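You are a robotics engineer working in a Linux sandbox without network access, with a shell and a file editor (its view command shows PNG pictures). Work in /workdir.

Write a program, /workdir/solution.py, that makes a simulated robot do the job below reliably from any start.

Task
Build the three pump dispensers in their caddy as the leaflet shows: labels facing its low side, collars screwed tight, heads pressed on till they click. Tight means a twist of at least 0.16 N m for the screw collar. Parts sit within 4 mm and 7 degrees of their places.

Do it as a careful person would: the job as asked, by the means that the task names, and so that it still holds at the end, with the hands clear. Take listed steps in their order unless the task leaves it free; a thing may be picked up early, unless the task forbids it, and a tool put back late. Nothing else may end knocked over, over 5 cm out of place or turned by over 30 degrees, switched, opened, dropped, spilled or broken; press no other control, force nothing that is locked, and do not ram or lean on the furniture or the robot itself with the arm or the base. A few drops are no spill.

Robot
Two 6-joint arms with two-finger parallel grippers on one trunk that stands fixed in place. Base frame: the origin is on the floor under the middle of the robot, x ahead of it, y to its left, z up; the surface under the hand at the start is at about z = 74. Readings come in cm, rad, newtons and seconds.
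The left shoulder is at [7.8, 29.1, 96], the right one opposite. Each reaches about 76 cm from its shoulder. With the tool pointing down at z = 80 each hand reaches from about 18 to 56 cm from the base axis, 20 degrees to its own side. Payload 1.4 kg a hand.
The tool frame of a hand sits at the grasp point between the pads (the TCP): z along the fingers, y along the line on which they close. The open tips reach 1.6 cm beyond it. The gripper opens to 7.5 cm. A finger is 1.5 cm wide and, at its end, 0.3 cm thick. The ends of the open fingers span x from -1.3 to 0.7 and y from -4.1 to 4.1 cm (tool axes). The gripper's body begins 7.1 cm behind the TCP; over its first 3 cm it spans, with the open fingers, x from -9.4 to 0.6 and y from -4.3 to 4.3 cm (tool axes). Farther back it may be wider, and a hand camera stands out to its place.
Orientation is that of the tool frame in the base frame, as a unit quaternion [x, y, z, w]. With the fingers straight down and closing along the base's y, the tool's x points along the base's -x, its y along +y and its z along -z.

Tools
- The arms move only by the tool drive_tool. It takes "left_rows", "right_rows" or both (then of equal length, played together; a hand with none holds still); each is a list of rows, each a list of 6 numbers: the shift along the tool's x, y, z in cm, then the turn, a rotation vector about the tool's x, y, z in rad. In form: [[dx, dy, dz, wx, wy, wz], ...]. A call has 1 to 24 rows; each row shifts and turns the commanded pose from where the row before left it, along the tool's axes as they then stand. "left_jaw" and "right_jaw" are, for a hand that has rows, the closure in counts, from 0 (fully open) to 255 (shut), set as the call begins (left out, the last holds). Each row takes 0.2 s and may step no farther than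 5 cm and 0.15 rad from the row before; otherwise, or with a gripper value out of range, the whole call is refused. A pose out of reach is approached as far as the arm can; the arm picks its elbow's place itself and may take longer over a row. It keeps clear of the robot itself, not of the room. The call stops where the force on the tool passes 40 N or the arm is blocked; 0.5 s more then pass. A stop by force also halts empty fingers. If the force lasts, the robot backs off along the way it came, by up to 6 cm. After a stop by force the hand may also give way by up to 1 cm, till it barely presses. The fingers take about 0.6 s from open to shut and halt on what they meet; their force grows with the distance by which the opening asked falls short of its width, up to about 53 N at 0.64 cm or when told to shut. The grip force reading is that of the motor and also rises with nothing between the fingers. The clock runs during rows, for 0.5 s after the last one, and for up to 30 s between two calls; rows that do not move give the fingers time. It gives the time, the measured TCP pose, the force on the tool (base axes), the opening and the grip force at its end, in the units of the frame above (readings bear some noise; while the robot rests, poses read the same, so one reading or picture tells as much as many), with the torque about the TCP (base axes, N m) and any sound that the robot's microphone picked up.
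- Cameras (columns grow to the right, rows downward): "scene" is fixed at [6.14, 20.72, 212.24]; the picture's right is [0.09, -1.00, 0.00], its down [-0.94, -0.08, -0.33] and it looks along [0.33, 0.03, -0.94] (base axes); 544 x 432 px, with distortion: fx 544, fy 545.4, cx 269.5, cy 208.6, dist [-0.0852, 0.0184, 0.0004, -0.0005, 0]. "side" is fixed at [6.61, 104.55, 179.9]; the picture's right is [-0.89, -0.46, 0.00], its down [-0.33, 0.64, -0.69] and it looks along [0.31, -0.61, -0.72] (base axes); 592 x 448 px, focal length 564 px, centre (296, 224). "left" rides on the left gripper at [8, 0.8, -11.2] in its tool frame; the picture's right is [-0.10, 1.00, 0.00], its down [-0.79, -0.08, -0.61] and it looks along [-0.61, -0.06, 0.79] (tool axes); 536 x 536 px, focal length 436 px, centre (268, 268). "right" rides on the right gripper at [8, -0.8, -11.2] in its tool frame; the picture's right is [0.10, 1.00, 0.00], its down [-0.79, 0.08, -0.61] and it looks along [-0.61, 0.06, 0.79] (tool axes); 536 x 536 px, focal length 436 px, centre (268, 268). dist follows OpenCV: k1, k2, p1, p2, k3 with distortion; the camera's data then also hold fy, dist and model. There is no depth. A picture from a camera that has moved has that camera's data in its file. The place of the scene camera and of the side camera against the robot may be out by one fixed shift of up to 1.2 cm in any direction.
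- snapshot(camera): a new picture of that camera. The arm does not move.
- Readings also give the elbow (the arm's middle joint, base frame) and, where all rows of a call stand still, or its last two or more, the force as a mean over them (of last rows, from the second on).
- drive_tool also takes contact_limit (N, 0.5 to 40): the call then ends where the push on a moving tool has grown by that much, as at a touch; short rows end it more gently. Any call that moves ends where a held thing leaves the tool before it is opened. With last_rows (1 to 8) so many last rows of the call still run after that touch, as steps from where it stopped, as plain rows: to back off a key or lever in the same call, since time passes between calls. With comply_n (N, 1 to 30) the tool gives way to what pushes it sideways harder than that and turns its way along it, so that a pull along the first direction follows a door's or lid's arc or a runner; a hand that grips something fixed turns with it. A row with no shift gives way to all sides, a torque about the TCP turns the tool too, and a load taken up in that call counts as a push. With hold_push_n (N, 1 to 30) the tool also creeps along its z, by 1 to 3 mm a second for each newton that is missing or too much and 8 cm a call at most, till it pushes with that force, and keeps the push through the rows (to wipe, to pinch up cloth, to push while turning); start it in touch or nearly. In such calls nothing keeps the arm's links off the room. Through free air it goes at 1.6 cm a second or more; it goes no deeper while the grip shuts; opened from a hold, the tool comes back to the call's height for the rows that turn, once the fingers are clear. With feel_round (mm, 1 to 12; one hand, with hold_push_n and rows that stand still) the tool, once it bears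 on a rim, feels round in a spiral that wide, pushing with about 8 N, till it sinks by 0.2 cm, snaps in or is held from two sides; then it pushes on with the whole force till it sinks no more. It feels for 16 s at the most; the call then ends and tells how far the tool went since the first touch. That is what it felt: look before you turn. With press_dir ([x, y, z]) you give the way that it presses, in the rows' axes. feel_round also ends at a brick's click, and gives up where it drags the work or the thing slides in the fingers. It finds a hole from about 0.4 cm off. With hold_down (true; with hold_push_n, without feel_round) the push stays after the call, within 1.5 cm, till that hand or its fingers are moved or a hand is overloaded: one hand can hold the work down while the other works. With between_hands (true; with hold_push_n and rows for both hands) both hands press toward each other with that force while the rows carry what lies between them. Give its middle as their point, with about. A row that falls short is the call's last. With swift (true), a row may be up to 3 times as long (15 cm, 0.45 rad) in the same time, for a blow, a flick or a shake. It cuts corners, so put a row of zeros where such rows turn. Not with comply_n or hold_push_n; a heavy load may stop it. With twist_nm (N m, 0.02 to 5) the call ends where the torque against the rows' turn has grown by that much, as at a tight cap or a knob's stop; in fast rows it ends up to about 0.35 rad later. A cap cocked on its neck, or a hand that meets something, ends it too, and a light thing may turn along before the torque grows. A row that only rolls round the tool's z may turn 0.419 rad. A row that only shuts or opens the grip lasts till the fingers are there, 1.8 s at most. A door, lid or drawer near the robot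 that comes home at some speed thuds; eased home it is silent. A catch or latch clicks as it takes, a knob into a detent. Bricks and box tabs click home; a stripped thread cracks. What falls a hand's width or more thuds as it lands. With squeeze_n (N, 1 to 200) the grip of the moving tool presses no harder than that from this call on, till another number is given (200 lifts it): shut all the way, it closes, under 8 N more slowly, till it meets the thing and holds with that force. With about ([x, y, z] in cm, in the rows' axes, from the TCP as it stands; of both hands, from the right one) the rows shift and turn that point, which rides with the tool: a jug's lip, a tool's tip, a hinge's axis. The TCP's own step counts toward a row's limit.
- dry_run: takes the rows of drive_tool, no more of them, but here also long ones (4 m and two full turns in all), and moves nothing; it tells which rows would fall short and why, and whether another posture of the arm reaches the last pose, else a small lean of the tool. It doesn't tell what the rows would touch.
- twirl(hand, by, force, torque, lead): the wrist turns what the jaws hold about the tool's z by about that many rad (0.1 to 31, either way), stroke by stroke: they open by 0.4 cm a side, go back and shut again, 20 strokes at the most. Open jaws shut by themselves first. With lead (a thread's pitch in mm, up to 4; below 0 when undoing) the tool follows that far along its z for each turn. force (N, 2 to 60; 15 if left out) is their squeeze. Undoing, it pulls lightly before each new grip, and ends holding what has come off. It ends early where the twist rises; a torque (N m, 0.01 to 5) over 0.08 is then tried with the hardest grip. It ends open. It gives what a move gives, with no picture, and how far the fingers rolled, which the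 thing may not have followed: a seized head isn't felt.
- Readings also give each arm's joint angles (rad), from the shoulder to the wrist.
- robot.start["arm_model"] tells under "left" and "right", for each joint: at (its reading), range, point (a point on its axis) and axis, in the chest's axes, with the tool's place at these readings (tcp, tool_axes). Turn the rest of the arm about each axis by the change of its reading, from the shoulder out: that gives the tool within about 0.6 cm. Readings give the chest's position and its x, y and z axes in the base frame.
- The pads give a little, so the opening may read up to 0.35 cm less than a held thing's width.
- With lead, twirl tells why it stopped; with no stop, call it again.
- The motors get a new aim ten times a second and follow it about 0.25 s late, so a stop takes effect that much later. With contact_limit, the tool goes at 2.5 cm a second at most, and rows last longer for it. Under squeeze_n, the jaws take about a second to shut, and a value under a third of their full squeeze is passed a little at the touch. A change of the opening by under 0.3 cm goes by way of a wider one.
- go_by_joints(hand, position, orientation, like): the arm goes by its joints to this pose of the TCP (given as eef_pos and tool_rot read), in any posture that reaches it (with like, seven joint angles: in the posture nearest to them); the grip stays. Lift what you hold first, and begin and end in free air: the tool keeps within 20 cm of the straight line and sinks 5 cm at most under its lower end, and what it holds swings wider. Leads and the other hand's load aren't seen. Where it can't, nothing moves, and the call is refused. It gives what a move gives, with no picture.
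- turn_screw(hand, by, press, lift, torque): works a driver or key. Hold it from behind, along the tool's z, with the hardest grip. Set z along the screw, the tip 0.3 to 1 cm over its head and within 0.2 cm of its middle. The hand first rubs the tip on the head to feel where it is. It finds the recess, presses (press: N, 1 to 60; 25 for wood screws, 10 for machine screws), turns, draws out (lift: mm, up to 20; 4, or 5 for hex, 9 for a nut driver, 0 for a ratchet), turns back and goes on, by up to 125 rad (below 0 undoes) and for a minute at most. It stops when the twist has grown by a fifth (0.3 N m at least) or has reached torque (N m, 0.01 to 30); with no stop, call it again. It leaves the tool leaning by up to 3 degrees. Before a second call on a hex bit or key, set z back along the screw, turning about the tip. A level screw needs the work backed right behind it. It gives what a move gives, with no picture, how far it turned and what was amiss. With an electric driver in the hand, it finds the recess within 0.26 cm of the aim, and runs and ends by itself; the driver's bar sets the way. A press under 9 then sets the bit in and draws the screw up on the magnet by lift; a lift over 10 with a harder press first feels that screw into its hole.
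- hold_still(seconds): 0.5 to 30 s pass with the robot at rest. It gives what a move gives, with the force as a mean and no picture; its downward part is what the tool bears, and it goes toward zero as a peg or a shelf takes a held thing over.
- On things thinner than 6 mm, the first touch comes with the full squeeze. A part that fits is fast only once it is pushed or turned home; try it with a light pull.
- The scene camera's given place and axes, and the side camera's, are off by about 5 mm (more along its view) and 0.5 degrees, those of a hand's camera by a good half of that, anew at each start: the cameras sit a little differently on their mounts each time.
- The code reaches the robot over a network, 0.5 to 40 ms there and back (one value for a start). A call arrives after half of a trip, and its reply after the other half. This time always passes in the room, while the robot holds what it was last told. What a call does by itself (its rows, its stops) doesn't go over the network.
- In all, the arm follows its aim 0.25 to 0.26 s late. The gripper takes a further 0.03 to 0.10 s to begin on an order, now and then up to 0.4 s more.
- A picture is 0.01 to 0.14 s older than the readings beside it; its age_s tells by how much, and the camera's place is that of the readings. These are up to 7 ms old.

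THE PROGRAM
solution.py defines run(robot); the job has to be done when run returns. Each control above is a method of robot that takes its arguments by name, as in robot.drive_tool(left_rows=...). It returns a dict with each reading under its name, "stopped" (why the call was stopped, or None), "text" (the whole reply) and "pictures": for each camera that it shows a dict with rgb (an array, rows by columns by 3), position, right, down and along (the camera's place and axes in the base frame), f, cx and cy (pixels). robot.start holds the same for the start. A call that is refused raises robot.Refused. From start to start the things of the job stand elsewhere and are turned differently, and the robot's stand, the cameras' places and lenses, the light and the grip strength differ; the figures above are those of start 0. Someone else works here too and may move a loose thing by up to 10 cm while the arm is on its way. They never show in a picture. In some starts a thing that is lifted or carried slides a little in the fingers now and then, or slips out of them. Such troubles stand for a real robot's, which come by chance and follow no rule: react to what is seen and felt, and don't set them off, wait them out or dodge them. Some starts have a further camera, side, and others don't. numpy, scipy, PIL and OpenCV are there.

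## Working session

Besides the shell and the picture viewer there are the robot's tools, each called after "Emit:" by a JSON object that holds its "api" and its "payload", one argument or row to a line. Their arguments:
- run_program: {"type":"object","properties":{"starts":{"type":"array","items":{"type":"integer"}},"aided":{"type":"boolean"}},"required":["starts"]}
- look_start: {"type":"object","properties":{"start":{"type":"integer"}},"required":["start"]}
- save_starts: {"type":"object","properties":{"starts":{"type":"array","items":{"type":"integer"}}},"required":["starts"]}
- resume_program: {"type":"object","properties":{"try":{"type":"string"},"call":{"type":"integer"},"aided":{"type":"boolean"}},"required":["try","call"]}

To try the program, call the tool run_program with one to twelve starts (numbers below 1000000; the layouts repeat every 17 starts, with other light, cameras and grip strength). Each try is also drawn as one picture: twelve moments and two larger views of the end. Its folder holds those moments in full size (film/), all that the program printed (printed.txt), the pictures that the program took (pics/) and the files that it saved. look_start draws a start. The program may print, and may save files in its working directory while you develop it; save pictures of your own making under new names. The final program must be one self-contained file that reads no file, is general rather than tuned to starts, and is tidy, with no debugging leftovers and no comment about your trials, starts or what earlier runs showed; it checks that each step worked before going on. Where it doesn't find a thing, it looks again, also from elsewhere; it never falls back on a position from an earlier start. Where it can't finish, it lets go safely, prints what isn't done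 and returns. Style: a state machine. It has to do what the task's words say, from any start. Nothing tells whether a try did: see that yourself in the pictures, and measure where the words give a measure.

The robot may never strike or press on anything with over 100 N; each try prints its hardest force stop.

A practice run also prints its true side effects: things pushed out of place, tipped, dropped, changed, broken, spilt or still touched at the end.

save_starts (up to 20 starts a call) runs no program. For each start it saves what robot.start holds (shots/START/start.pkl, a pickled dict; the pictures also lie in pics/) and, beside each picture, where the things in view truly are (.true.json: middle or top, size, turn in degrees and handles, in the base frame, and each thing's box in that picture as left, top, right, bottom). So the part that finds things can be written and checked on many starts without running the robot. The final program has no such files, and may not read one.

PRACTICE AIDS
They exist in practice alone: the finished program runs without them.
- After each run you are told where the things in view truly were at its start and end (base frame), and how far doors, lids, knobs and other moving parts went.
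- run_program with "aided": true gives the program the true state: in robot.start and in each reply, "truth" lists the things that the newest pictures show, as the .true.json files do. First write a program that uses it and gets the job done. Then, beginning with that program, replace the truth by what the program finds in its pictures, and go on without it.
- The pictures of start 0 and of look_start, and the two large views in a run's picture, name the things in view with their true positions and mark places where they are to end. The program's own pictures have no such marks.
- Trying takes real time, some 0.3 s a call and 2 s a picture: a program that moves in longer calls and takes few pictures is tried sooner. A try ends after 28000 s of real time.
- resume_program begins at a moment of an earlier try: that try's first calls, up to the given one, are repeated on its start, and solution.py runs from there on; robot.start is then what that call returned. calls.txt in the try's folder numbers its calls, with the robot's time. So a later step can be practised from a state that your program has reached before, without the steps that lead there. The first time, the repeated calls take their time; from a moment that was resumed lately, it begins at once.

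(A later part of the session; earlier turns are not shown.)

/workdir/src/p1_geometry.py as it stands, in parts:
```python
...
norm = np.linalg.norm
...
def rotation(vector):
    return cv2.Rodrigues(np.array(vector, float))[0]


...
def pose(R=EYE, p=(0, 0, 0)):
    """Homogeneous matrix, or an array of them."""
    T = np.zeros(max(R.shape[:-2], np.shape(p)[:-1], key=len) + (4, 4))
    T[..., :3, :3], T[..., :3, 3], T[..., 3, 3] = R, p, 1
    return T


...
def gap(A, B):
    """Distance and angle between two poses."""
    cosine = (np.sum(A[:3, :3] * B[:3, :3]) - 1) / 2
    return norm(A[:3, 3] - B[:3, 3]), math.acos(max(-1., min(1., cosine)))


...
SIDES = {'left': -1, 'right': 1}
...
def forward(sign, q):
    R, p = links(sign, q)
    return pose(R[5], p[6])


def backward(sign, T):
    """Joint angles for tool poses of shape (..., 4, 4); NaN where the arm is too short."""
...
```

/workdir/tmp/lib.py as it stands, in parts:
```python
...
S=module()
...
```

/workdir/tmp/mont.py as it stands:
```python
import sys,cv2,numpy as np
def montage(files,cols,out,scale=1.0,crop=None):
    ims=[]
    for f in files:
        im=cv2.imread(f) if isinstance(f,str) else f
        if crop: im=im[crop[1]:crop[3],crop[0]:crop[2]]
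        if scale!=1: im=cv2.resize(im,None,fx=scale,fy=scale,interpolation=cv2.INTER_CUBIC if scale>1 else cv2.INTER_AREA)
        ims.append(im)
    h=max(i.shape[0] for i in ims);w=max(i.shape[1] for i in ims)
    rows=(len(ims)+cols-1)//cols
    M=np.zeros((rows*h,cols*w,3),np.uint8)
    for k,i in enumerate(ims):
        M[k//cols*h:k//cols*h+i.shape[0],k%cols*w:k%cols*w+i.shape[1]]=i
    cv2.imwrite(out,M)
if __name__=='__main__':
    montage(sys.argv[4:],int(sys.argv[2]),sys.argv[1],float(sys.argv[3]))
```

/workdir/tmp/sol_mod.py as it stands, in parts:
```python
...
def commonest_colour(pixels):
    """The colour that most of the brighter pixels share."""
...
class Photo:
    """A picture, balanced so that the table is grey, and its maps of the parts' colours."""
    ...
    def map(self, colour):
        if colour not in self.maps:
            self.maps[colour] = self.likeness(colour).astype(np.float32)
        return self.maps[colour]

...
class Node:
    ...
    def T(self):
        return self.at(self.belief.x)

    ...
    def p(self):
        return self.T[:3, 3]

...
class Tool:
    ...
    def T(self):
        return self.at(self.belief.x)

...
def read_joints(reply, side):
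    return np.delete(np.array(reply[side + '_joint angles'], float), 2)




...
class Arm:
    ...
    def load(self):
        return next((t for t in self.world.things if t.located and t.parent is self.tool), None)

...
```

```bash
cd /workdir/runs && cut -c1-200 008_start12/log.txt; ls 008_start12 | head -70 | tr '\n' ' '
```

```text
[0 0s] == begin 
[0 0s] look left 0.2s fin1.00 fin0.98
[0 1s] look right 0.2s fin0.95 fin0.99
[0 5s] look scene 4.7s gre0.57 blu0.53 cad0.94 bro0.53 rac0.80 col1.00 col1.00 col1.00 hea1.00 hea0.95
[0 7s] look side 1.5s gre0.86 blu0.79 cad0.82 bro0.89 rac0.73 col0.97 col1.00 hea0.91 hea0.98 hea0.98
[0 7s] == survey 
[3 23s] look scene 1.7s gre0.57 blu0.53 sea0.81 sea0.86 cad0.72 bro0.54 rac0.79 col1.00 col1.00 col1.00 hea0.94 hea1.00 hea0.96
[4 27s] look side 1.4s blu0.62 sea0.48 cad0.42 bro0.89 rac0.47 col0.97 hea1.00
[7 35s] look left 1.0s fin0.94 fin0.99 gre1.00 cad0.91 col1.00 col1.00 hea0.91
[10 43s] look right 1.7s fin0.97 fin0.96 rac0.97 col1.00 col1.00 hea1.00 hea0.95 pum0.64
[12 49s] look left 2.0s fin0.99 fin1.00 gre0.48 sea0.77 cad0.92 bro0.58 col1.00 hea0.92 hea0.95 hea0.96
[14 57s] look left 1.4s fin0.98 fin0.99 gre0.90 sea1.00 cad0.82 bro0.83
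[16 64s] look left 1.5s fin0.97 fin0.99 gre0.81 blu0.56 sea0.97 bro0.75
[16 64s] == choose 
[16 64s] == fetch green bottle left cost 0.78 tilt 20 [37.46 31.76 74.01]
[19 71s]   jaws (4.82,) 4.77 0.0
[22 80s] look left 0.9s fin0.99 fin0.98 gre0.83 sea0.84 cad0.81 rac0.83 col1.00 col1.00 hea1.00 hea0.95 hea0.94 pum0.68
[22 80s]       green true [36.7 31.  80.1] yaw -171.0 tilt 0 err [0.76 0.75 0.01] dyaw 0.8 lean 0.0
[23 83s]   settle 0 calls err 0.61 [-0.15 -0.06 -0.06]
[24 85s] look left 0.9s fin0.98 fin0.99 gre0.85 sea0.91 cad0.89 rac0.90 col1.00 col1.00 hea0.92 hea0.90 pum0.56
[24 85s]       green true [36.7 31.  80.1] yaw -171.0 tilt 0 err [0.76 0.75 0.01] dyaw 0.8 lean 0.0
[27 88s]   settle 2 calls err 1.12 [-0.05 -0.03 -0.13]
[28 90s]   jaws (0, 45) 2.31 50.1
[30 93s] look left 0.4s gre0.72 sea0.90 cad0.91 col1.00 col1.00 hea0.93 hea0.95
[30 93s]       green true [36.6 31.1 82.9] yaw -171.0 tilt 1 err [0.85 0.84 0.09] dyaw 0.9 lean 0.5
[30 93s] == align green bottle
[33 107s] look left 0.2s gre0.83 cad0.98
[33 107s]       green true [52.2 15.1 86.6] yaw -68.0 tilt 1 err [0.71 0.68 0.21] dyaw -0.2 lean 1.0
[33 107s]       caddy true [49.2 22.8 77.1] yaw 112.0 tilt 0 err [0.86 0.68 0.01] dyaw 0.3 lean 0.0
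[35 111s]   settle 1 calls err 1.01 [-0.07 -0.11 -0.21]
[36 112s] look left 0.1s gre0.78 cad0.98
[36 112s]       green true [52.3 15.4 84.4] yaw -67.0 tilt 0 err [0.79 0.61 0.22] dyaw -0.5 lean 0.3
[36 112s]       caddy true [49.2 22.8 77.1] yaw 112.0 tilt 0 err [0.85 0.68 0.01] dyaw 0.3 lean 0.0
[40 121s]   settle 4 calls err 1.17 [-0.03 -0.06 -0.07]
[40 121s] == seat green bottle
[41 126s]   st  F [0.0, 0.4, 3.8] M [-0.09, 0.16, 0.01] lag [  8  22  28 -40  11 -10] open 2.31 part-goal [-0.09  0.1   0.74]
[42 128s]   st  F [0.5, 0.7, 10.2] M [-0.01, 0.13, 0.0] lag [  7  49  43   5 -11  14] open 2.28 part-goal [-0.12  0.1   0.6 ]
[42 129s] == release green bottle
[44 131s]   jaws (4.02,) 4.0 0.1
[46 133s] look left 0.2s fin0.98 fin0.90 gre0.82 cad0.97
[46 133s]       green true [52.3 15.5 81.3] yaw -68.0 tilt 0 err [0.79 0.66 0.12] dyaw -0.3 lean 0.3
[46 133s]       caddy true [49.2 22.8 77.1] yaw 112.0 tilt 0 err [0.85 0.68 0.01] dyaw 0.3 lean 0.0
[46 133s] == choose green bottle
[46 134s] == fetch brown bottle left cost 0.68 tilt 10 [41.47 46.72 74.  ]
[47 135s]   jaws (4.82,) 4.76 0.1
[49 140s] look left 0.4s fin0.99 fin0.98 sea1.00 cad0.68 bro0.42 col1.00 hea0.82
[49 140s]       brown true [40.7 45.9 80.1] yaw -100.0 tilt 0 err [0.75 0.8  0.01] dyaw 0.1 lean 0.0
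[50 142s]   settle 0 calls err 0.82 [-0.04  0.17  0.27]
[51 144s] look left 0.3s fin0.99 fin0.96 sea1.00 cad0.63 bro0.47 col1.00
[51 144s]       brown true [40.7 45.9 80.1] yaw -100.0 tilt 0 err [0.75 0.8  0.01] dyaw 0.1 lean 0.0
[52 145s]   settle 0 calls err 0.64 [ 0.02 -0.07 -0.03]
[53 147s]   jaws (0, 45) 2.33 49.9
[55 150s] look left 0.4s sea1.00 cad0.80 bro0.37 rac0.91 col1.00
[55 150s]       brown true [40.5 45.8 82.8] yaw -100.0 tilt 1 err [0.84 0.97 0.05] dyaw 0.2 lean 0.4
[55 150s] == align brown bottle
[57 159s] look left 0.3s gre0.82 cad0.99
[57 159s]       brown true [49.3 22.5 86.7] yaw -68.0 tilt 1 err [0.76 0.78 0.14] dyaw -0.4 lean 0.4
[57 159s]       caddy true [49.2 22.8 77.1] yaw 112.0 tilt 0 err [0.85 0.66 0.01] dyaw 0.4 lean 0.0
[58 162s]   settle 0 calls err 0.52 [-0.05 -0.05  0.02]
[59 163s] look left 0.2s gre0.84 cad0.97 bro0.35
[59 163s]       brown true [49.3 22.6 84.8] yaw -68.0 tilt 1 err [0.74 0.79 0.11] dyaw 0.5 lean 0.1
[59 163s]       caddy true [49.2 22.8 77.1] yaw 112.0 tilt 0 err [0.85 0.66 0.01] dyaw 0.4 lean 0.0
[66 177s]   settle 7 calls err 0.99 [0.01 0.03 0.21]
[66 177s] == seat brown bottle
[67 182s]   st  F [-0.1, 0.1, 3.6] M [0.08, 0.03, 0.02] lag [ -4  21  25 -33  -8 -14] open 2.33 part-goal [-0.13  0.08  0.65]
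[68 185s]   st  F [0.7, -0.7, 12.1] M [0.04, -0.02, 0.02] lag [  2  48  37 -32   9 -10] open 2.33 part-goal [-0.16 -0.01  0.57]
[68 185s] == release brown bottle
[70 187s]   jaws (4.02,) 4.02 0.1
[72 190s] look left 0.3s fin0.98 fin0.98 gre0.75 cad0.98 bro0.65
[72 190s]       brown true [49.2 22.7 81.3] yaw -68.0 tilt 0 err [0.77 0.71 0.12] dyaw 0.3 lean 0.6
[72 190s]       caddy true [49.2 22.8 77.1] yaw 112.0 tilt 0 err [0.85 0.66 0.01] dyaw 0.4 lean 0.0
[72 190s] == choose brown bottle
[72 191s] == fetch blue bottle left cost 0.67 tilt 10 [24.06 39.32 74.  ]
[73 192s]   jaws (4.82,) 4.82 0.0
[75 197s] look left 0.5s fin0.99 fin0.96 blu0.73 sea0.88 cad0.90 bro0.88 col0.83 col1.00 hea0.90 hea0.92 hea0.83
[75 197s]       blue true [23.5 38.6 80.1] yaw 111.0 tilt 0 err [0.56 0.7  0.01] dyaw 1.5 lean 0.0
[77 200s]   settle 1 calls err 0.66 [0.13 0.02 0.08]
[78 202s] look left 0.4s fin0.97 fin0.96 blu0.80 cad0.82 col1.00 hea0.96 hea0.70 hea0.83
[78 202s]       blue true [23.5 38.6 80.1] yaw 111.0 tilt 0 err [0.55 0.71 0.01] dyaw 1.5 lean 0.0
[81 205s]   settle 2 calls err 0.64 [ 0.01 -0.04 -0.07]
[82 207s]   jaws (0, 45) 2.3 50.5
[84 212s] look left 0.4s blu0.80 cad0.97 bro0.57 col0.86 hea0.92 hea0.84
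[84 212s]       blue true [23.6 38.7 83.1] yaw 111.0 tilt 0 err [0.61 0.83 0.17] dyaw 1.3 lean 0.8
[84 212s] == align blue bottle
[86 222s] look left 0.2s blu0.79 cad1.00 bro0.58
[86 222s]       blue true [46.1 30.1 86.5] yaw -158.0 tilt 1 err [0.78 0.72 0.02] dyaw -0.4 lean 0.6
[86 222s]       caddy true [49.2 22.8 77.1] yaw 112.0 tilt 0 err [0.87 0.65 0.02] dyaw 0.4 lean 0.0
[88 226s]   settle 1 calls err 1.05 [ 0.05 -0.14  0.06]
[89 227s] look left 0.2s blu0.72 cad0.95 bro0.51
[89 227s]       blue true [46.4 30.1 84.9] yaw -158.0 tilt 0 err [0.75 0.68 0.01] dyaw 0.7 lean 0.4
[89 227s]       caddy true [49.2 22.8 77.1] yaw 112.0 tilt 0 err [0.86 0.65 0.02] dyaw 0.4 lean 0.0
[92 233s]   settle 3 calls err 1.19 [-0.05  0.04 -0.16]
[92 233s] == seat blue bottle
[93 238s]   st  F [0.9, 0.4, 7.9] M [-0.02, -0.01, 0.04] lag [  0  24  28 -36  -5 -11] open 2.3 part-goal [-0.11  0.09  0.52]
[94 240s]   st  F [0.3, 0.4, 11.1] M [-0.09, 0.0, -0.04] lag [  5  49  41 -38  15  13] open 2.3 part-goal [-0.2  -0.    0.47]
[94 240s] == release blue bottle
[96 243s]   jaws (4.02,) 3.99 0.0
[98 246s] look left 0.3s fin1.00 fin0.98 blu0.86 cad0.96 bro0.56
[98 246s]       blue true [46.1 30.1 81.3] yaw -158.0 tilt 0 err [ 0.84  0.7  -0.02] dyaw 0.2 lean 0.2
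[98 246s]       caddy true [49.2 22.8 77.1] yaw 112.0 tilt 0 err [0.86 0.65 0.02] dyaw 0.4 lean 0.0
[98 246s] == choose blue bottle
[98 247s] == fetch seal of the green bottle left cost 0.69 tilt 15 [28.6  -3.73 74.  ]
[99 249s]   jaws (4.82,) 4.81 0.2
[102 256s] look left 0.3s fin0.99 fin0.88 sea1.00 col1.00
[102 256s]       seal true [27.5 -4.2 74.6] yaw 51.0 tilt 0 err [0.88 0.41 0.04] dyaw 0.0 lean 0.0
[104 259s]   settle 1 calls err 0.57 [-0.05  0.13 -0.14]
[105 261s] look left 0.3s fin0.99 fin0.99 sea1.00 col0.84
[105 261s]       seal true [27.5 -4.2 74.6] yaw 51.0 tilt 0 err [0.88 0.4  0.04] dyaw -0.0 lean 0.0
[109 265s]   settle 3 calls err 0.78 [-0.05 -0.05  0.07]
[110 268s]   jaws (0, 15) 2.35 10.1
[112 271s] look left 0.1s sea1.00
[112 271s]       seal true [27.4 -4.1 76.4] yaw 50.0 tilt 0 err [ 0.92  0.26 -0.04] dyaw -0.0 lean 0.2
[112 271s] == align seal of the green bottle
[114 284s] look left 0.2s gre0.70 sea0.98 bro0.85
[114 284s]       seal true [52.1 14.5 90.9] yaw 145.0 tilt 1 err [ 1.08  0.7  -0.09] dyaw -0.0 lean 1.1
[114 284s]       green true [52.2 15.5 81.3] yaw -68.0 tilt 0 err [0.96 0.64 0.02] dyaw -0.2 lean 0.3
[115 286s]   settle 0 calls err 0.81 [-0.1  -0.02 -0.14]
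[116 287s] look left 0.2s gre0.63 sea1.00 bro0.79
[116 287s]       seal true [52.1 15.4 88.7] yaw 147.0 tilt 0 err [ 0.94  0.72 -0.05] dyaw -0.0 lean 0.1
[116 287s]       green true [52.2 15.5 81.3] yaw -68.0 tilt 0 err [0.96 0.64 0.02] dyaw -0.3 lean 0.4
[117 290s]   settle 1 calls err 0.85 [ 0.01 -0.05 -0.01]
[117 290s] == seat seal of the green bottle
[118 294s]   st  F [1.3, -0.3, -0.2] M [0.01, 0.0, 0.0] lag [ -6 -17  21 -24  -9 -12] open 2.35 part-goal [-0.02  0.04  0.19]
[119 296s]   st  F [0.0, -1.9, 6.9] M [0.02, 0.01, 0.05] lag [-6 42 34 13 -9 -7] open 2.35 part-goal [0.05 0.04 0.07]
[119 296s] == release seal of the green bottle
[121 299s]   jaws (4.02,) 4.03 0.1
[123 302s] look left 0.3s fin0.95 fin0.96 gre0.59 sea1.00 bro0.84
[123 302s]       seal true [52.2 15.5 87.2] yaw 147.0 tilt 0 err [0.88 0.7  0.1 ] dyaw -0.0 lean 0.3
[123 302s]       green true [52.2 15.5 81.3] yaw -69.0 tilt 0 err [0.96 0.63 0.02] dyaw 0.6 lean 0.4
[123 302s] == choose seal of the green bottle
[123 303s] END cpu 40
c0000_begin.pkl c0000_survey.pkl c0016_choose.pkl c0016_fetch.pkl c0030_align.pkl c0040_seat.pkl c0042_release.pkl c0046_choose.pkl c0046_fetch.pkl c0055_align.pkl c0066_seat.pkl c0068_release.pkl c0072_choose.pkl c0072_fetch.pkl c0084_align.pkl c0092_seat.pkl c0094_release.pkl c0098_choose.pkl c0098_fetch.pkl c0112_align.pkl c0117_seat.pkl c0119_release.pkl c0123_choose.pkl calls.txt film film.png log.txt o0000_left.jpg o0000_right.jpg o0000_scene.jpg o0000_side.jpg o0003_scene.jpg o0004_side.jpg o0007_left.jpg o0010_right.jpg o0012_left.jpg o0014_left.jpg o0016_left.jpg o0022_left.jpg o0024_left.jpg o0030_left.jpg o0033_left.jpg o0036_left.jpg o0046_left.jpg o0049_left.jpg o0051_left.jpg o0055_left.jpg o0057_left.jpg o0059_left.jpg o0072_left.jpg o0075_left.jpg o0078_left.jpg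 o0084_left.jpg o0086_left.jpg o0089_left.jpg o0098_left.jpg o0102_left.jpg o0105_left.jpg o0112_left.jpg o0114_left.jpg o0116_left.jpg o0123_left.jpg pics printed.txt rec.pkl solution.py 
```

View /workdir/runs/008_start12/film.png

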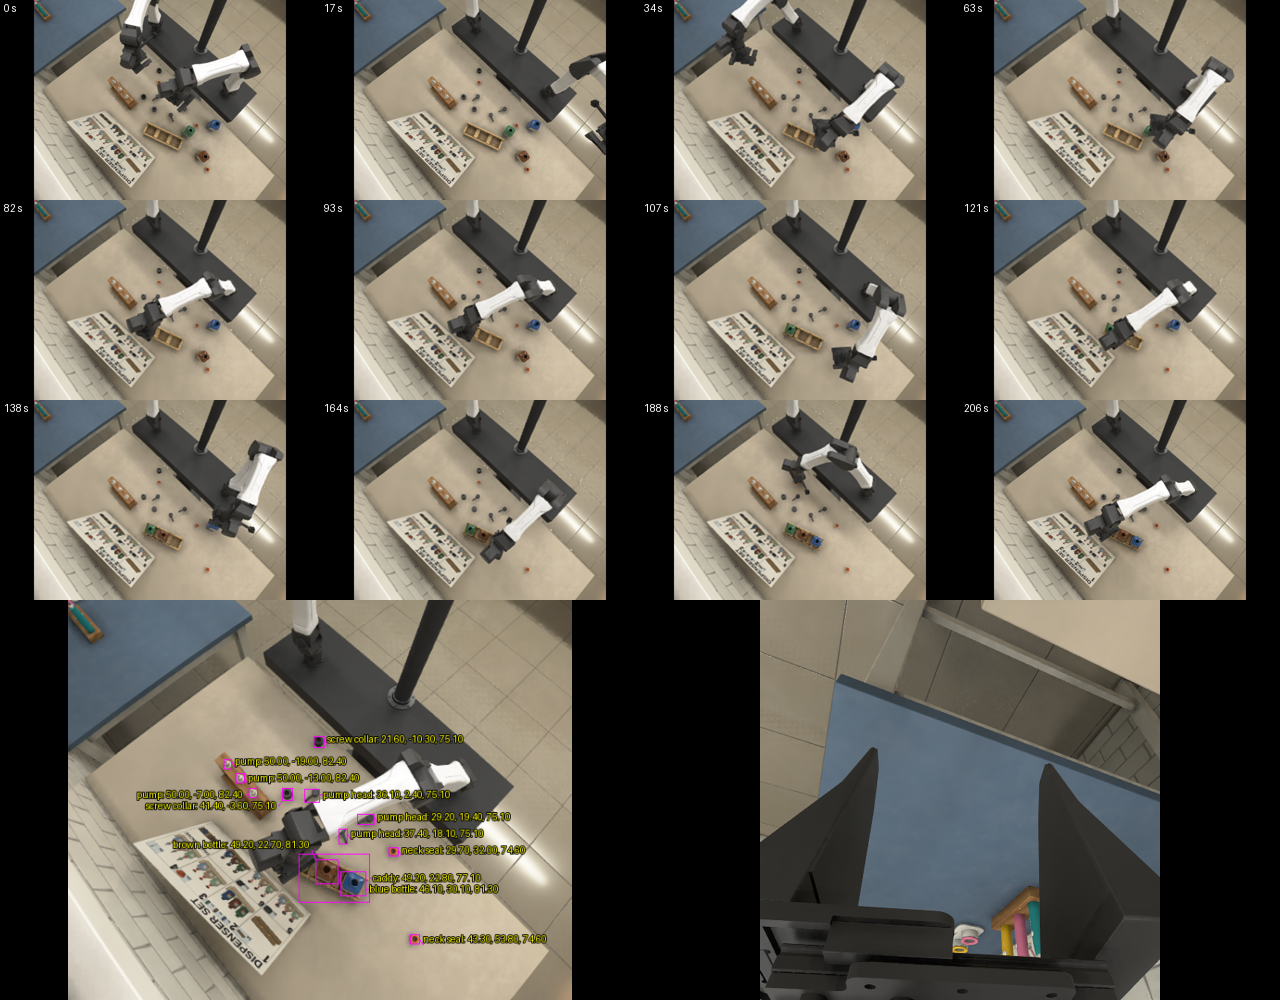

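```bash
cd /workdir/runs && tail -42 008_start13/log.txt | cut -c1-200 | head -24; cd ../tmp; cat > rec.py <<'EOF'
import pickle,cv2,numpy as np
def records(run):
    f=open(f'/workdir/runs/{run}/rec.pkl','rb');out=[pickle.load(f)]
    try:
        while 1: out.append(pickle.load(f))
    except (EOFError,pickle.UnpicklingError): return out
EOF
python - <<'EOF'
from rec import *
R=records('008_start13')
for n,k,r in R[-3:]:
    print(n,np.round(k.get('left_rows',0),3),r['text'][:600])
EOF
cd ../runs/008_start12; python ../../tmp/mont.py ../../tmp/m1.png 4 0.9 o0004_side.jpg o0012_left.jpg o0024_left.jpg o0036_left.jpg o0051_left.jpg o0057_left.jpg o0089_left.jpg o0105_left.jpg o0112_left.jpg o0114_left.jpg o0116_left.jpg o0123_left.jpg
```

```text
[89 214s]       caddy true [25.8 52.1 77.1] yaw -43.0 tilt 0 err [0.41 0.74 0.  ] dyaw -0.3 lean 0.1
[90 216s]   settle 0 calls err 0.71 [ 0.04  0.09 -0.07]
[91 218s] look left 0.4s blu0.46 sea1.00 cad0.64 rac0.98 col0.79 hea0.76 hea0.92
[91 218s]       blue true [31.9 46.6 84.7] yaw -44.0 tilt 0 err [0.26 0.72 0.09] dyaw 0.3 lean 0.4
[91 218s]       caddy true [25.8 52.1 77.1] yaw -43.0 tilt 0 err [0.41 0.74 0.  ] dyaw -0.3 lean 0.1
[95 225s]   settle 4 calls err 1.20 [ 0.07  0.02 -0.  ]
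[95 225s] == seat blue bottle
[96 229s]   st  F [-0.5, -0.5, 5.7] M [-0.15, -0.04, -0.03] lag [  2  22  27 -39   8  13] open 2.32 part-goal [-0.07  0.14  0.67]
[97 231s]   st  F [-0.9, -0.1, 12.4] M [-0.2, -0.04, -0.07] lag [  1  39  40 -37 -12   9] open 2.32 part-goal [-0.05  0.13  0.65]
[97 231s] == release blue bottle
[99 234s]   jaws (4.02,) 4.02 0.0
[101 237s] look left 0.6s fin1.00 fin1.00 blu0.79 sea1.00 cad0.70 rac0.99 col0.88 col1.00 col1.00 hea0.77 hea0.96
[101 237s]       blue true [31.6 46.8 81.3] yaw -43.0 tilt 0 err [0.39 0.64 0.1 ] dyaw 0.3 lean 0.6
[101 237s]       caddy true [25.8 52.1 77.1] yaw -43.0 tilt 0 err [0.41 0.74 0.01] dyaw -0.3 lean 0.1
[101 237s] == choose blue bottle
[101 238s] == fetch seal of the green bottle left cost 0.66 tilt 10 [-2.27 63.49 73.99]
[102 241s]   jaws (4.82,) 4.8 0.0
[105 249s] look left 0.2s fin1.00 fin1.00 sea1.00
[105 249s]       seal true [-2.6 62.6 74.6] yaw 20.0 tilt 0 err [0.33 0.9  0.03] dyaw 0.0 lean 0.0
[106 250s]   settle 0 calls err 0.27 [ 0.02  0.02 -0.1 ]
[107 252s] look left 0.2s fin1.00 fin1.00 sea1.00
[107 252s]       seal true [-2.6 62.6 74.6] yaw 20.0 tilt 0 err [0.33 0.9  0.03] dyaw 0.0 lean 0.0
[108 253s]   settle 0 calls err 0.60 [0.05 0.01 0.05]
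[109 255s]   jaws (0, 15) 2.29 9.4
drive_tool [[ 0.037 -0.1    0.729  0.    -0.001 -0.031]
 [ 0.018  0.03   0.689  0.001 -0.003 -0.005]
 [ 0.     0.     0.     0.     0.     0.   ]] t: 172.4
left_eef_pos: [-5.89, 66.87, 77.66]
left_tool_rot: [0.963, -0.224, -0.125, -0.081]
left_force: [-0.6, 0.1, 0.3]
left_moment: [-0.06, -0.01, -0.05]
left_opening: 4.8
left_grip_force: 0.0
left_joint angles: [-1.908, 0.564, 0.0, 1.957, 0.347, 1.693, 0.761]
left_elbow: [0.71, 45.13, 118.14]
right_eef_pos: [14.56, -55.55, 105.72]
right_tool_rot: [0.586, 0.803, -0.061, 0.089]
right_force: [-1.7, 0.2, -0.4]
right_moment: [-0.01, -0.01, 0.0]
right_opening: 7.5
right_grip_force: 0.0
right_joint angles: [-1.253, 0.002, 0.0, 1.496, 1.426, 1.566, 0.009]
right_elbow: [6.64, -32.05, 122.24]
left jo
drive_tool [[0. 0. 0. 0. 0. 0.]
 [0. 0. 0. 0. 0. 0.]] t: 175.0
left_eef_pos: [-6.06, 66.87, 77.6]
left_tool_rot: [0.964, -0.219, -0.125, -0.082]
left_force: [1.1, -0.9, 1.1]
left_mean force: [0.36, 0.01, 0.74]
left_moment: [-0.01, -0.03, -0.01]
left_opening: 2.29
left_grip_force: 9.4
left_joint angles: [-1.913, 0.565, 0.0, 1.958, 0.344, 1.695, 0.766]
left_elbow: [0.64, 44.95, 118.52]
right_eef_pos: [14.56, -55.55, 105.72]
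right_tool_rot: [0.586, 0.803, -0.061, 0.089]
right_force: [-0.4, -0.3, -0.3]
right_mean force: [0.03, -0.14, -0.04]
right_moment: [-0.03, -0.02, -0.03]
right_opening: 7.5
right_grip_force: 0.0
right_joint angles: [-1.253, 0.002
drive_tool [[-1.634e+00 -1.173e+00 -2.314e+00  3.500e-02 -3.600e-02 -6.000e-03]
 [-6.000e-02 -1.910e-01 -6.800e-01  1.000e-03  1.000e-03 -3.000e-03]
 [-1.720e-01 -5.000e-02 -6.580e-01 -0.000e+00  0.000e+00  0.000e+00]
 [ 0.000e+00  0.000e+00  0.000e+00  0.000e+00  0.000e+00  0.000e+00]] t: 176.8
left_eef_pos: [-5.88, 66.9, 79.72]
left_tool_rot: [0.964, -0.22, -0.124, -0.081]
left_force: [-0.6, 0.3, -0.7]
left_moment: [0.04, 0.0, 0.01]
left_opening: 2.29
left_grip_force: 9.8
left_joint angles: [-1.909, 0.515, 0.0, 1.934, 0.422, 1.693, 0.768]
left_elbow: [0.96, 44.01, 118.97]
right_eef_pos: [14.54, -55.56, 105.72]
right_tool_rot: [0.586, 0.803, -0.061, 0.089]
right_force: [-0.4, -0.2, 0.0]
right_moment: [0.0, -0.01, -0.02]
right_opening: 7.5
right_grip_force: 0.1
right_joint angles: [-1.253, 0.002, 0.0, 1.496, 1.426, 1.566, 0.009]
right_elbow: [6.64, -32.05, 122.24]
left joints
```

View /workdir/tmp/m1.png

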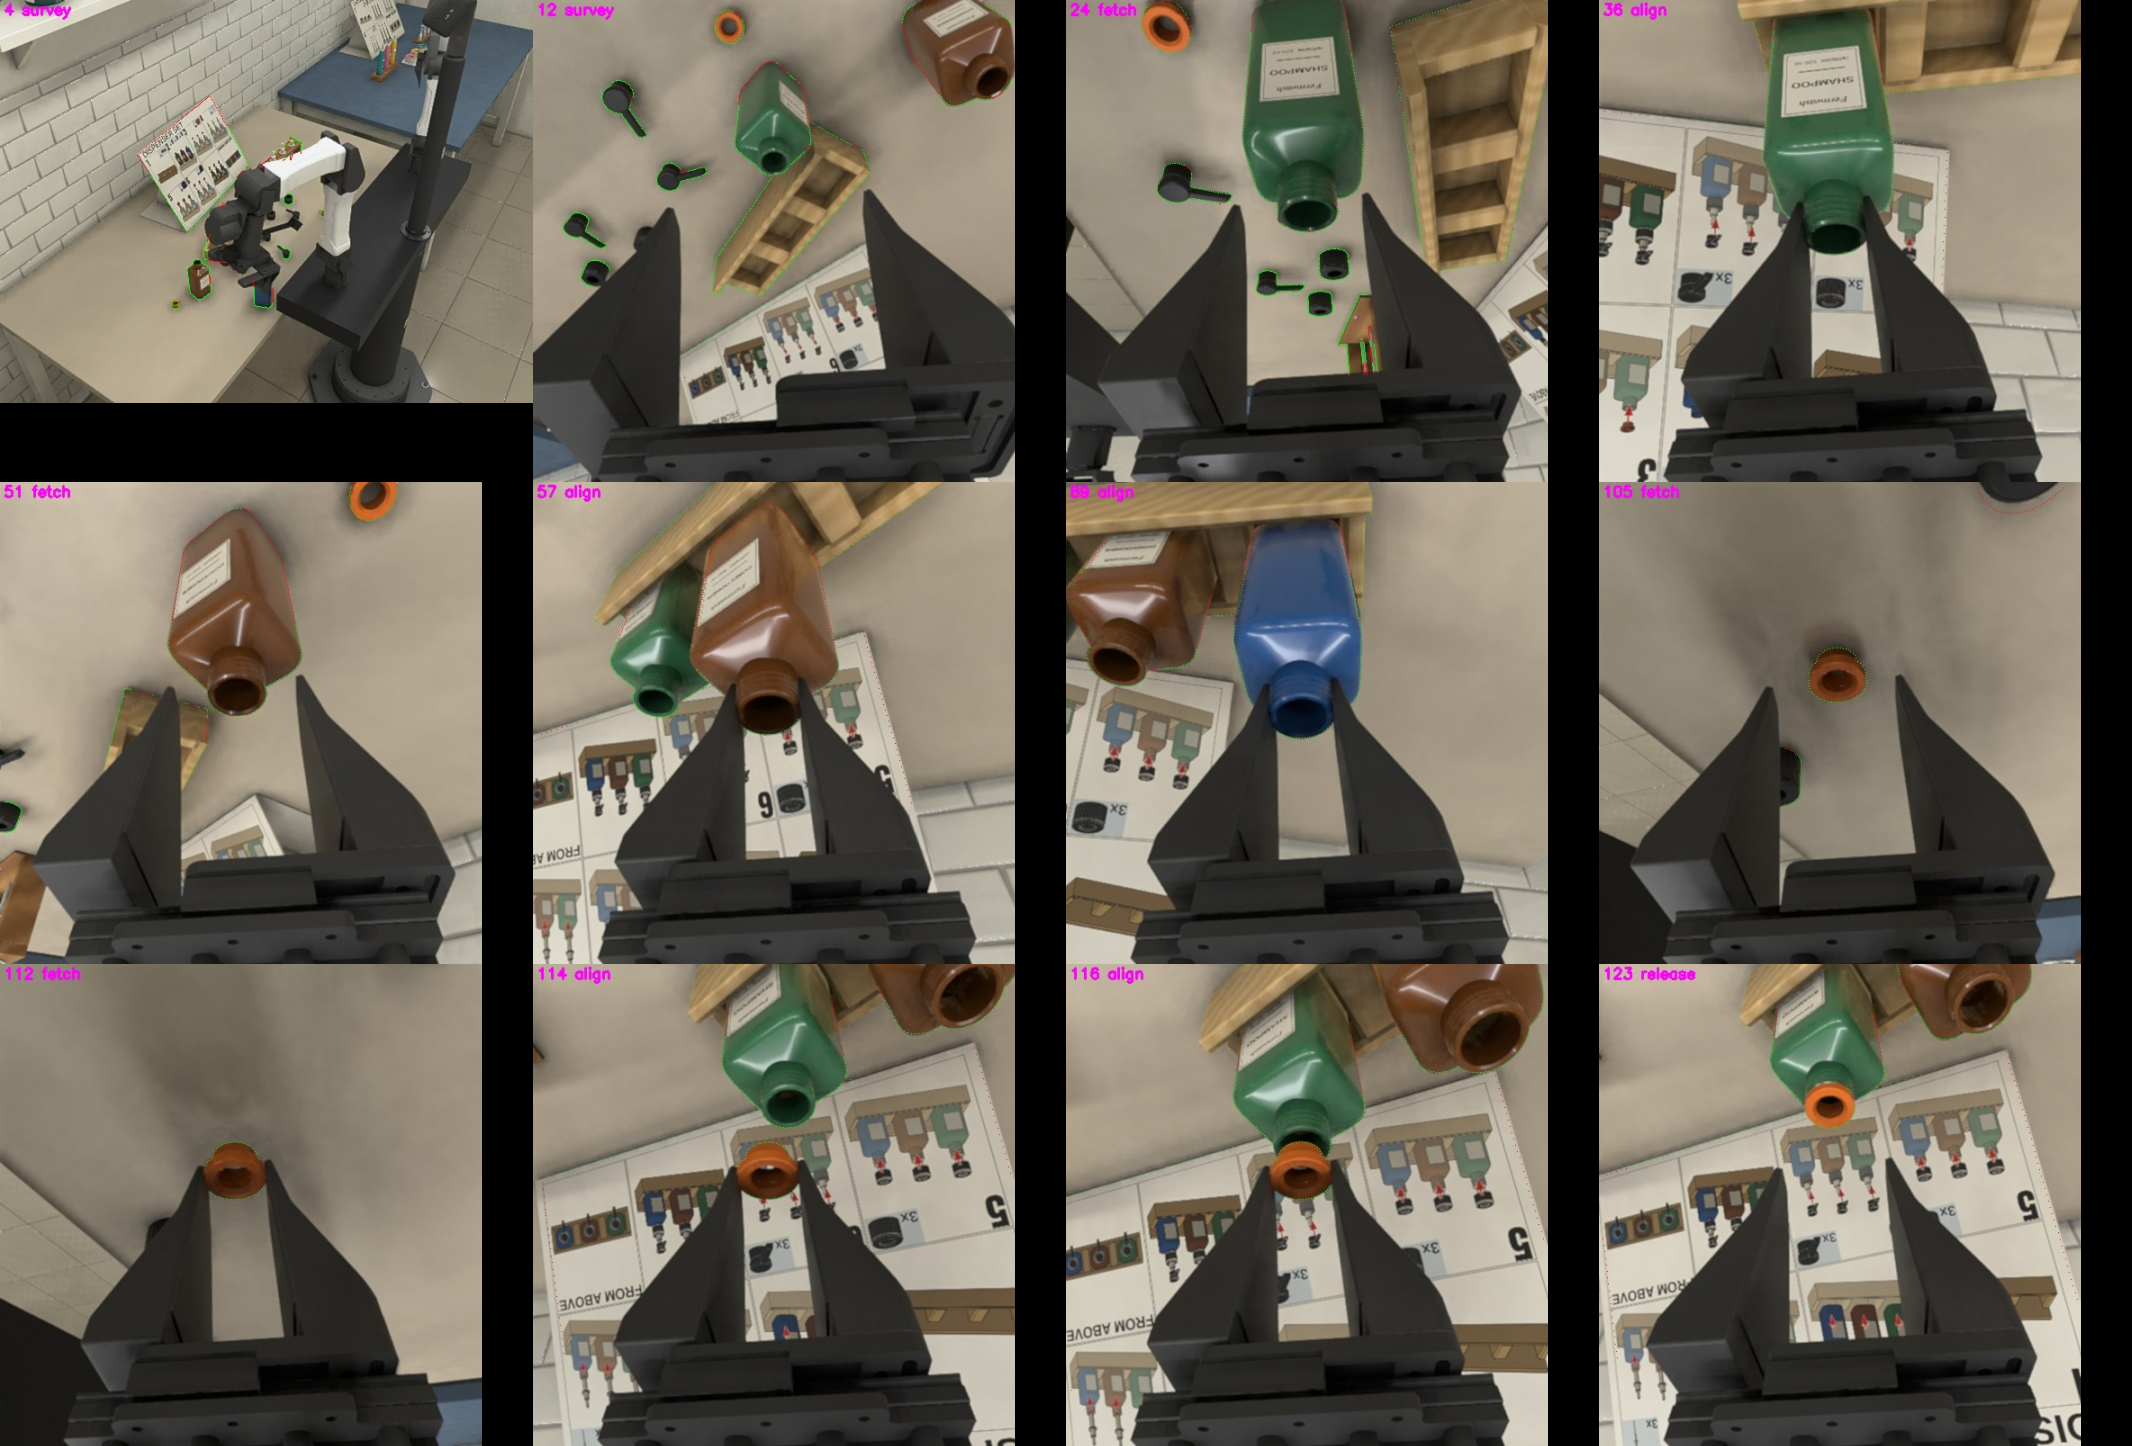

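```bash
cd /workdir/tmp; cat > t_block.py <<'EOF'
from lib import *
from rec import *
for run in sys.argv[1:]:
    R=records(run);st=R[0];T={h:S.forward(S.SIDES[h],S.read_joints(st,h)) for h in S.SIDES};out=[];last=st
    for i,(n,k,r) in enumerate(R[1:]):
        if n=='snapshot':continue
        for h in S.SIDES:
            if n=='go_by_joints' and k['hand']==h: T[h]=S.pose(S.Rotation.from_quat(k['orientation']).as_matrix(),k['position'])
            if h+'_rows' in k:
                for row in k[h+'_rows']: T[h]=T[h]@S.pose(S.rotation(row[3:]),row[:3])
                M=S.forward(S.SIDES[h],S.read_joints(r,h));d,a=S.gap(T[h],M)
                out.append((d,a,i+1,len(k[h+'_rows']),r['t']-last['t'],np.linalg.norm(r[h+'_force']),r['stopped'],np.round(1e3*(S.backward(S.SIDES[h],T[h])-S.read_joints(r,h)))))
                if r['stopped']:T[h]=M
        last=r
    for o in sorted(out,key=lambda o:-o[0])[:8]+[o for o in out if o[6]]:print('%.2f %.3f call %d rows %d dt %.1f F %.1f %s %s'%o)
EOF
python t_block.py 008_start13 008_start12 | cut -c1-200; python - <<'EOF'
from rec import *
R=records('008_start13');print(R[-1][2]['text'][-900:])
EOF
```

```text
2.44 0.051 call 39 rows 4 dt 1.3 F 14.9 None [  4.  48.  36. -38. -14. -13.]
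2.26 0.045 call 97 rows 4 dt 1.4 F 12.4 None [  1.  39.  40. -37. -12.   9.]
2.14 0.043 call 85 rows 5 dt 1.5 F 2.2 None [  2. -27. -31.  15.   8.  10.]
2.03 0.046 call 29 rows 5 dt 1.5 F 0.7 None [  0. -30. -22.  10.   6.  13.]
2.00 0.033 call 66 rows 4 dt 1.3 F 11.8 None [ -1.  38.  37. -44. -12. -14.]
1.59 0.037 call 52 rows 5 dt 1.5 F 1.8 None [  4. -25. -22.  10.   6.  12.]
1.54 0.032 call 76 rows 4 dt 1.6 F 0.5 None [  2.  29.   6.  -8.   6. -16.]
1.47 0.033 call 20 rows 4 dt 1.9 F 0.7 None [ -5.  26.   7.  -5.   8. -13.]
1.44 0.039 call 110 rows 4 dt 1.8 F 1.0 stopped in row 4 (left hand): the arm was blocked; the commanded pose is now the measured one [ -4. -21. -14.   1.   7.  11.]
3.88 0.096 call 42 rows 4 dt 1.3 F 10.2 None [  7.  49.  43.   5. -11.  14.]
3.17 0.089 call 119 rows 4 dt 1.3 F 7.2 None [-6. 42. 34. 13. -9. -7.]
3.03 0.055 call 68 rows 4 dt 1.3 F 12.1 None [  2.  48.  37. -32.   9. -10.]
2.96 0.053 call 94 rows 4 dt 1.4 F 11.1 None [  5.  49.  41. -38.  15.  13.]
1.66 0.023 call 41 rows 11 dt 2.8 F 3.8 None [  8.  22.  28. -40.  11. -10.]
1.63 0.020 call 93 rows 11 dt 2.8 F 8.0 None [ -0.  24.  28. -36.  -5. -11.]
1.61 0.031 call 45 rows 5 dt 1.5 F 1.8 None [  4. -29. -12.  13.  10.   6.]
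1.58 0.027 call 122 rows 5 dt 1.5 F 1.3 None [  4. -28. -13.  16.  10.  13.]
t: 176.8
left_eef_pos: [-5.88, 66.9, 79.72]
left_tool_rot: [0.964, -0.22, -0.124, -0.081]
left_force: [-0.6, 0.3, -0.7]
left_moment: [0.04, 0.0, 0.01]
left_opening: 2.29
left_grip_force: 9.8
left_joint angles: [-1.909, 0.515, 0.0, 1.934, 0.422, 1.693, 0.768]
left_elbow: [0.96, 44.01, 118.97]
right_eef_pos: [14.54, -55.56, 105.72]
right_tool_rot: [0.586, 0.803, -0.061, 0.089]
right_force: [-0.4, -0.2, 0.0]
right_moment: [0.0, -0.01, -0.02]
right_opening: 7.5
right_grip_force: 0.1
right_joint angles: [-1.253, 0.002, 0.0, 1.496, 1.426, 1.566, 0.009]
right_elbow: [6.64, -32.05, 122.24]
left joints allow a turn about the tool's z of: [2.967, -1.222]
chest position: [-0.01, 0.0, 96.01]
chest axes: [[1.0, 0.0, 0.0], [0.0, 1.0, 0.0], [0.0, 0.0, 1.0]]
stops so far: 1
stopped in row 4 (left hand): the arm was blocked; the commanded pose is now the measured one
```

```bash
cd /workdir/tmp; cat > t_block.py <<'EOF'
from lib import *
from rec import *
out=[]
for run in sys.argv[1:]:
    R=records(run);st=R[0];T={h:S.forward(S.SIDES[h],S.read_joints(st,h)) for h in S.SIDES};last=st
    for i,(n,k,r) in enumerate(R[1:]):
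        if n=='snapshot':continue
        for h in S.SIDES:
            if n=='go_by_joints' and k['hand']==h: T[h]=S.pose(S.Rotation.from_quat(k['orientation']).as_matrix(),k['position'])
            if h+'_rows' in k:
                T0=T[h];M0=S.forward(S.SIDES[h],S.read_joints(last,h));qs=[S.backward(S.SIDES[h],T0)]
                for row in k[h+'_rows']: T[h]=T[h]@S.pose(S.rotation(row[3:]),row[:3]);qs.append(S.backward(S.SIDES[h],T[h]))
                M=S.forward(S.SIDES[h],S.read_joints(r,h));d,a=S.gap(T[h],M);nr=len(k[h+'_rows'])
                ch=(T[h]-M-T0+M0)[:3,3]
                if h+'_jaw' not in k: out.append((run[-2:],i+1,nr,r['t']-last['t']-.2*nr-.5,d,S.norm(ch),S.gap(T0,T[h])[0],S.gap(M0,M)[0],max(S.norm(row[:3]) for row in k[h+'_rows']),abs(np.diff(qs,axis=0)).max(),S.norm(r[h+'_force']),'STOP' if r['stopped'] else ''))
                if r['stopped']:T[h]=M
        last=r
for o in sorted(out,key=lambda o:-o[5])[:14]+[o for o in out if o[3]>.15 and o[2]<12 or o[-1]]:print('%s call %d rows %d extra %.1f lag %.2f change %.2f cmd %.2f moved %.2f maxrow %.2f maxdq %.3f F %.1f %s'%o)
EOF
python t_block.py 008_start13 008_start12 | cut -c1-200
```

```text
12 call 43 rows 1 extra 0.1 lag 0.27 change 4.12 cmd 4.22 moved 0.14 maxrow 4.22 maxdq 0.052 F 4.3 
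12 call 119 rows 4 extra 0.0 lag 3.17 change 3.47 cmd 3.68 moved 0.22 maxrow 2.32 maxdq 0.046 F 7.2 
12 call 69 rows 1 extra 0.1 lag 0.29 change 3.30 cmd 3.44 moved 0.16 maxrow 3.44 maxdq 0.054 F 2.8 
12 call 120 rows 1 extra 0.1 lag 0.14 change 3.08 cmd 3.20 moved 0.14 maxrow 3.20 maxdq 0.040 F 2.4 
12 call 95 rows 1 extra 0.0 lag 0.19 change 2.79 cmd 2.93 moved 0.15 maxrow 2.93 maxdq 0.046 F 3.6 
13 call 52 rows 5 extra 0.0 lag 1.59 change 2.73 cmd 5.26 moved 2.77 maxrow 3.12 maxdq 0.047 F 1.8 
13 call 40 rows 1 extra 0.1 lag 0.28 change 2.70 cmd 2.78 moved 0.09 maxrow 2.78 maxdq 0.053 F 3.7 
12 call 41 rows 11 extra 0.1 lag 1.66 change 2.66 cmd 5.66 moved 3.01 maxrow 2.09 maxdq 0.037 F 3.8 
12 call 100 rows 24 extra 0.3 lag 1.19 change 2.57 cmd 39.20 moved 38.25 maxrow 3.46 maxdq 0.069 F 1.7 
12 call 67 rows 12 extra 0.1 lag 1.53 change 2.55 cmd 5.91 moved 3.37 maxrow 2.19 maxdq 0.044 F 3.6 
12 call 42 rows 4 extra -0.0 lag 3.88 change 2.52 cmd 2.69 moved 0.19 maxrow 1.22 maxdq 0.033 F 10.2 
12 call 54 rows 5 extra 0.1 lag 1.56 change 2.48 cmd 5.16 moved 2.75 maxrow 2.95 maxdq 0.052 F 1.7 
13 call 98 rows 1 extra 0.0 lag 0.28 change 2.48 cmd 2.65 moved 0.18 maxrow 2.65 maxdq 0.045 F 3.4 
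13 call 110 rows 4 extra 0.5 lag 1.44 change 2.40 cmd 4.32 moved 2.13 maxrow 3.07 maxdq 0.060 F 1.0 STOP
13 call 5 rows 7 extra 2.6 lag 0.72 change 1.17 cmd 16.23 moved 15.20 maxrow 3.25 maxdq 0.117 F 1.1 
13 call 7 rows 11 extra 2.5 lag 0.86 change 0.74 cmd 26.19 moved 26.14 maxrow 3.57 maxdq 0.103 F 2.9 
13 call 11 rows 11 extra 1.9 lag 0.49 change 0.34 cmd 16.71 moved 16.44 maxrow 2.05 maxdq 0.082 F 2.8 
13 call 13 rows 7 extra 2.1 lag 0.84 change 0.48 cmd 3.88 moved 3.52 maxrow 0.79 maxdq 0.150 F 3.0 
13 call 18 rows 4 extra 0.5 lag 1.37 change 1.38 cmd 4.98 moved 3.92 maxrow 2.30 maxdq 0.081 F 1.2 
13 call 20 rows 4 extra 0.6 lag 1.47 change 0.37 cmd 1.73 moved 1.60 maxrow 0.74 maxdq 0.020 F 0.7 
13 call 33 rows 4 extra 0.4 lag 0.79 change 1.04 cmd 3.54 moved 2.53 maxrow 2.00 maxdq 0.051 F 1.6 
13 call 35 rows 3 extra 0.5 lag 0.77 change 0.14 cmd 0.29 moved 0.24 maxrow 0.22 maxdq 0.031 F 1.1 
13 call 47 rows 4 extra 0.4 lag 0.98 change 1.03 cmd 4.67 moved 3.76 maxrow 2.14 maxdq 0.071 F 0.6 
13 call 49 rows 4 extra 0.4 lag 1.08 change 0.28 cmd 1.58 moved 1.58 maxrow 0.54 maxdq 0.017 F 1.4 
13 call 57 rows 3 extra 0.7 lag 0.73 change 0.61 cmd 1.80 moved 1.23 maxrow 1.07 maxdq 0.057 F 1.6 
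13 call 59 rows 3 extra 0.7 lag 0.67 change 0.19 cmd 0.26 moved 0.36 maxrow 0.15 maxdq 0.023 F 0.7 
13 call 74 rows 4 extra 0.4 lag 1.25 change 0.89 cmd 4.81 moved 4.06 maxrow 2.10 maxdq 0.082 F 0.7 
13 call 76 rows 4 extra 0.3 lag 1.54 change 0.32 cmd 1.57 moved 1.36 maxrow 0.54 maxdq 0.025 F 0.5 
13 call 90 rows 4 extra 0.6 lag 0.71 change 0.93 cmd 3.37 moved 2.45 maxrow 1.84 maxdq 0.050 F 0.9 
13 call 92 rows 3 extra 0.7 lag 0.58 change 0.41 cmd 0.39 moved 0.37 maxrow 0.33 maxdq 0.018 F 1.0 
13 call 106 rows 4 extra 0.3 lag 1.06 change 0.31 cmd 4.12 moved 4.19 maxrow 1.45 maxdq 0.069 F 0.6 
13 call 108 rows 3 extra 0.3 lag 1.10 change 0.11 cmd 1.42 moved 1.32 maxrow 0.74 maxdq 0.029 F 0.7 
13 call 110 rows 4 extra 0.5 lag 1.44 change 2.40 cmd 4.32 moved 2.13 maxrow 3.07 maxdq 0.060 F 1.0 STOP
12 call 11 rows 5 extra 2.0 lag 0.90 change 1.78 cmd 14.41 moved 13.17 maxrow 4.06 maxdq 0.125 F 2.0 
12 call 15 rows 11 extra 1.6 lag 0.62 change 0.86 cmd 12.27 moved 11.56 maxrow 1.48 maxdq 0.131 F 1.3 
12 call 23 rows 4 extra 1.2 lag 0.87 change 1.32 cmd 4.64 moved 3.79 maxrow 2.31 maxdq 0.071 F 1.0 
12 call 25 rows 4 extra 1.2 lag 0.79 change 0.38 cmd 1.40 moved 1.51 maxrow 0.53 maxdq 0.023 F 1.4 
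12 call 34 rows 4 extra 0.3 lag 0.70 change 1.00 cmd 1.51 moved 2.16 maxrow 0.70 maxdq 0.067 F 3.0 
12 call 37 rows 3 extra 0.2 lag 0.90 change 0.08 cmd 0.05 moved 0.09 maxrow 0.03 maxdq 0.002 F 2.5 
12 call 50 rows 4 extra 0.6 lag 1.11 change 1.68 cmd 5.31 moved 3.69 maxrow 2.71 maxdq 0.049 F 0.5 
12 call 52 rows 4 extra 0.5 lag 1.01 change 0.16 cmd 1.62 moved 1.76 maxrow 0.57 maxdq 0.027 F 1.2 
12 call 58 rows 4 extra 0.5 lag 1.18 change 1.22 cmd 3.01 moved 2.00 maxrow 1.75 maxdq 0.060 F 0.9 
12 call 60 rows 3 extra 0.3 lag 0.99 change 0.23 cmd 0.20 moved 0.36 maxrow 0.15 maxdq 0.031 F 1.1 
12 call 76 rows 4 extra 0.8 lag 0.57 change 0.44 cmd 4.92 moved 4.54 maxrow 2.10 maxdq 0.062 F 1.2 
12 call 79 rows 4 extra 0.7 lag 0.57 change 0.60 cmd 2.21 moved 1.71 maxrow 1.22 maxdq 0.046 F 1.6 
12 call 87 rows 4 extra 0.4 lag 1.13 change 1.38 cmd 2.61 moved 1.51 maxrow 1.62 maxdq 0.055 F 1.0 
12 call 90 rows 3 extra 0.3 lag 0.98 change 0.09 cmd 0.32 moved 0.39 maxrow 0.19 maxdq 0.031 F 1.8 
12 call 103 rows 5 extra 0.4 lag 1.18 change 0.09 cmd 4.43 moved 4.45 maxrow 1.14 maxdq 0.063 F 0.8 
12 call 106 rows 4 extra 0.5 lag 0.76 change 0.92 cmd 1.64 moved 1.37 maxrow 1.15 maxdq 0.030 F 1.9 
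12 call 115 rows 4 extra 0.4 lag 0.65 change 1.14 cmd 1.31 moved 2.27 maxrow 0.75 maxdq 0.069 F 3.9 
12 call 117 rows 3 extra 0.4 lag 1.32 change 1.76 cmd 2.02 moved 0.29 maxrow 1.97 maxdq 0.068 F 1.5 
```

```bash
cd /workdir/tmp; cat > t_cmap.py <<'EOF'
from lib import *
from rec import *
from mont import montage
def photo(run,n,R=None):
    R=R or records(run);cam=R[n][1]['camera'];p=dict(R[n][2]['pictures'][cam]);p['rgb']=cv2.imdecode(p['rgb'],1);return p
if __name__=='__main__':
    run=sys.argv[1];R=records(run);ims=[]
    for a in sys.argv[2:]:
        n,c=a.split(':');p=photo(run,int(n),R);rgb=p['rgb']
        ph=S.Photo(rgb,S.commonest_colour(rgb[:250:5,::5].reshape(-1,3).astype(float)))
        g=lambda m:cv2.cvtColor((np.clip(m,0,1)*255).astype(np.uint8),cv2.COLOR_GRAY2BGR)[:330]
        ims+=[rgb[:330,:,::-1],g(ph.map(c)),g(ph.red*2+.5),g(ph.yellow*2+.5)]
    montage(ims,4,'/workdir/tmp/m1.png',.9)
EOF
python t_cmap.py 008_start12 51:brown 57:brown 116:green 89:blue 123:orange
```

```text
(no output)
```

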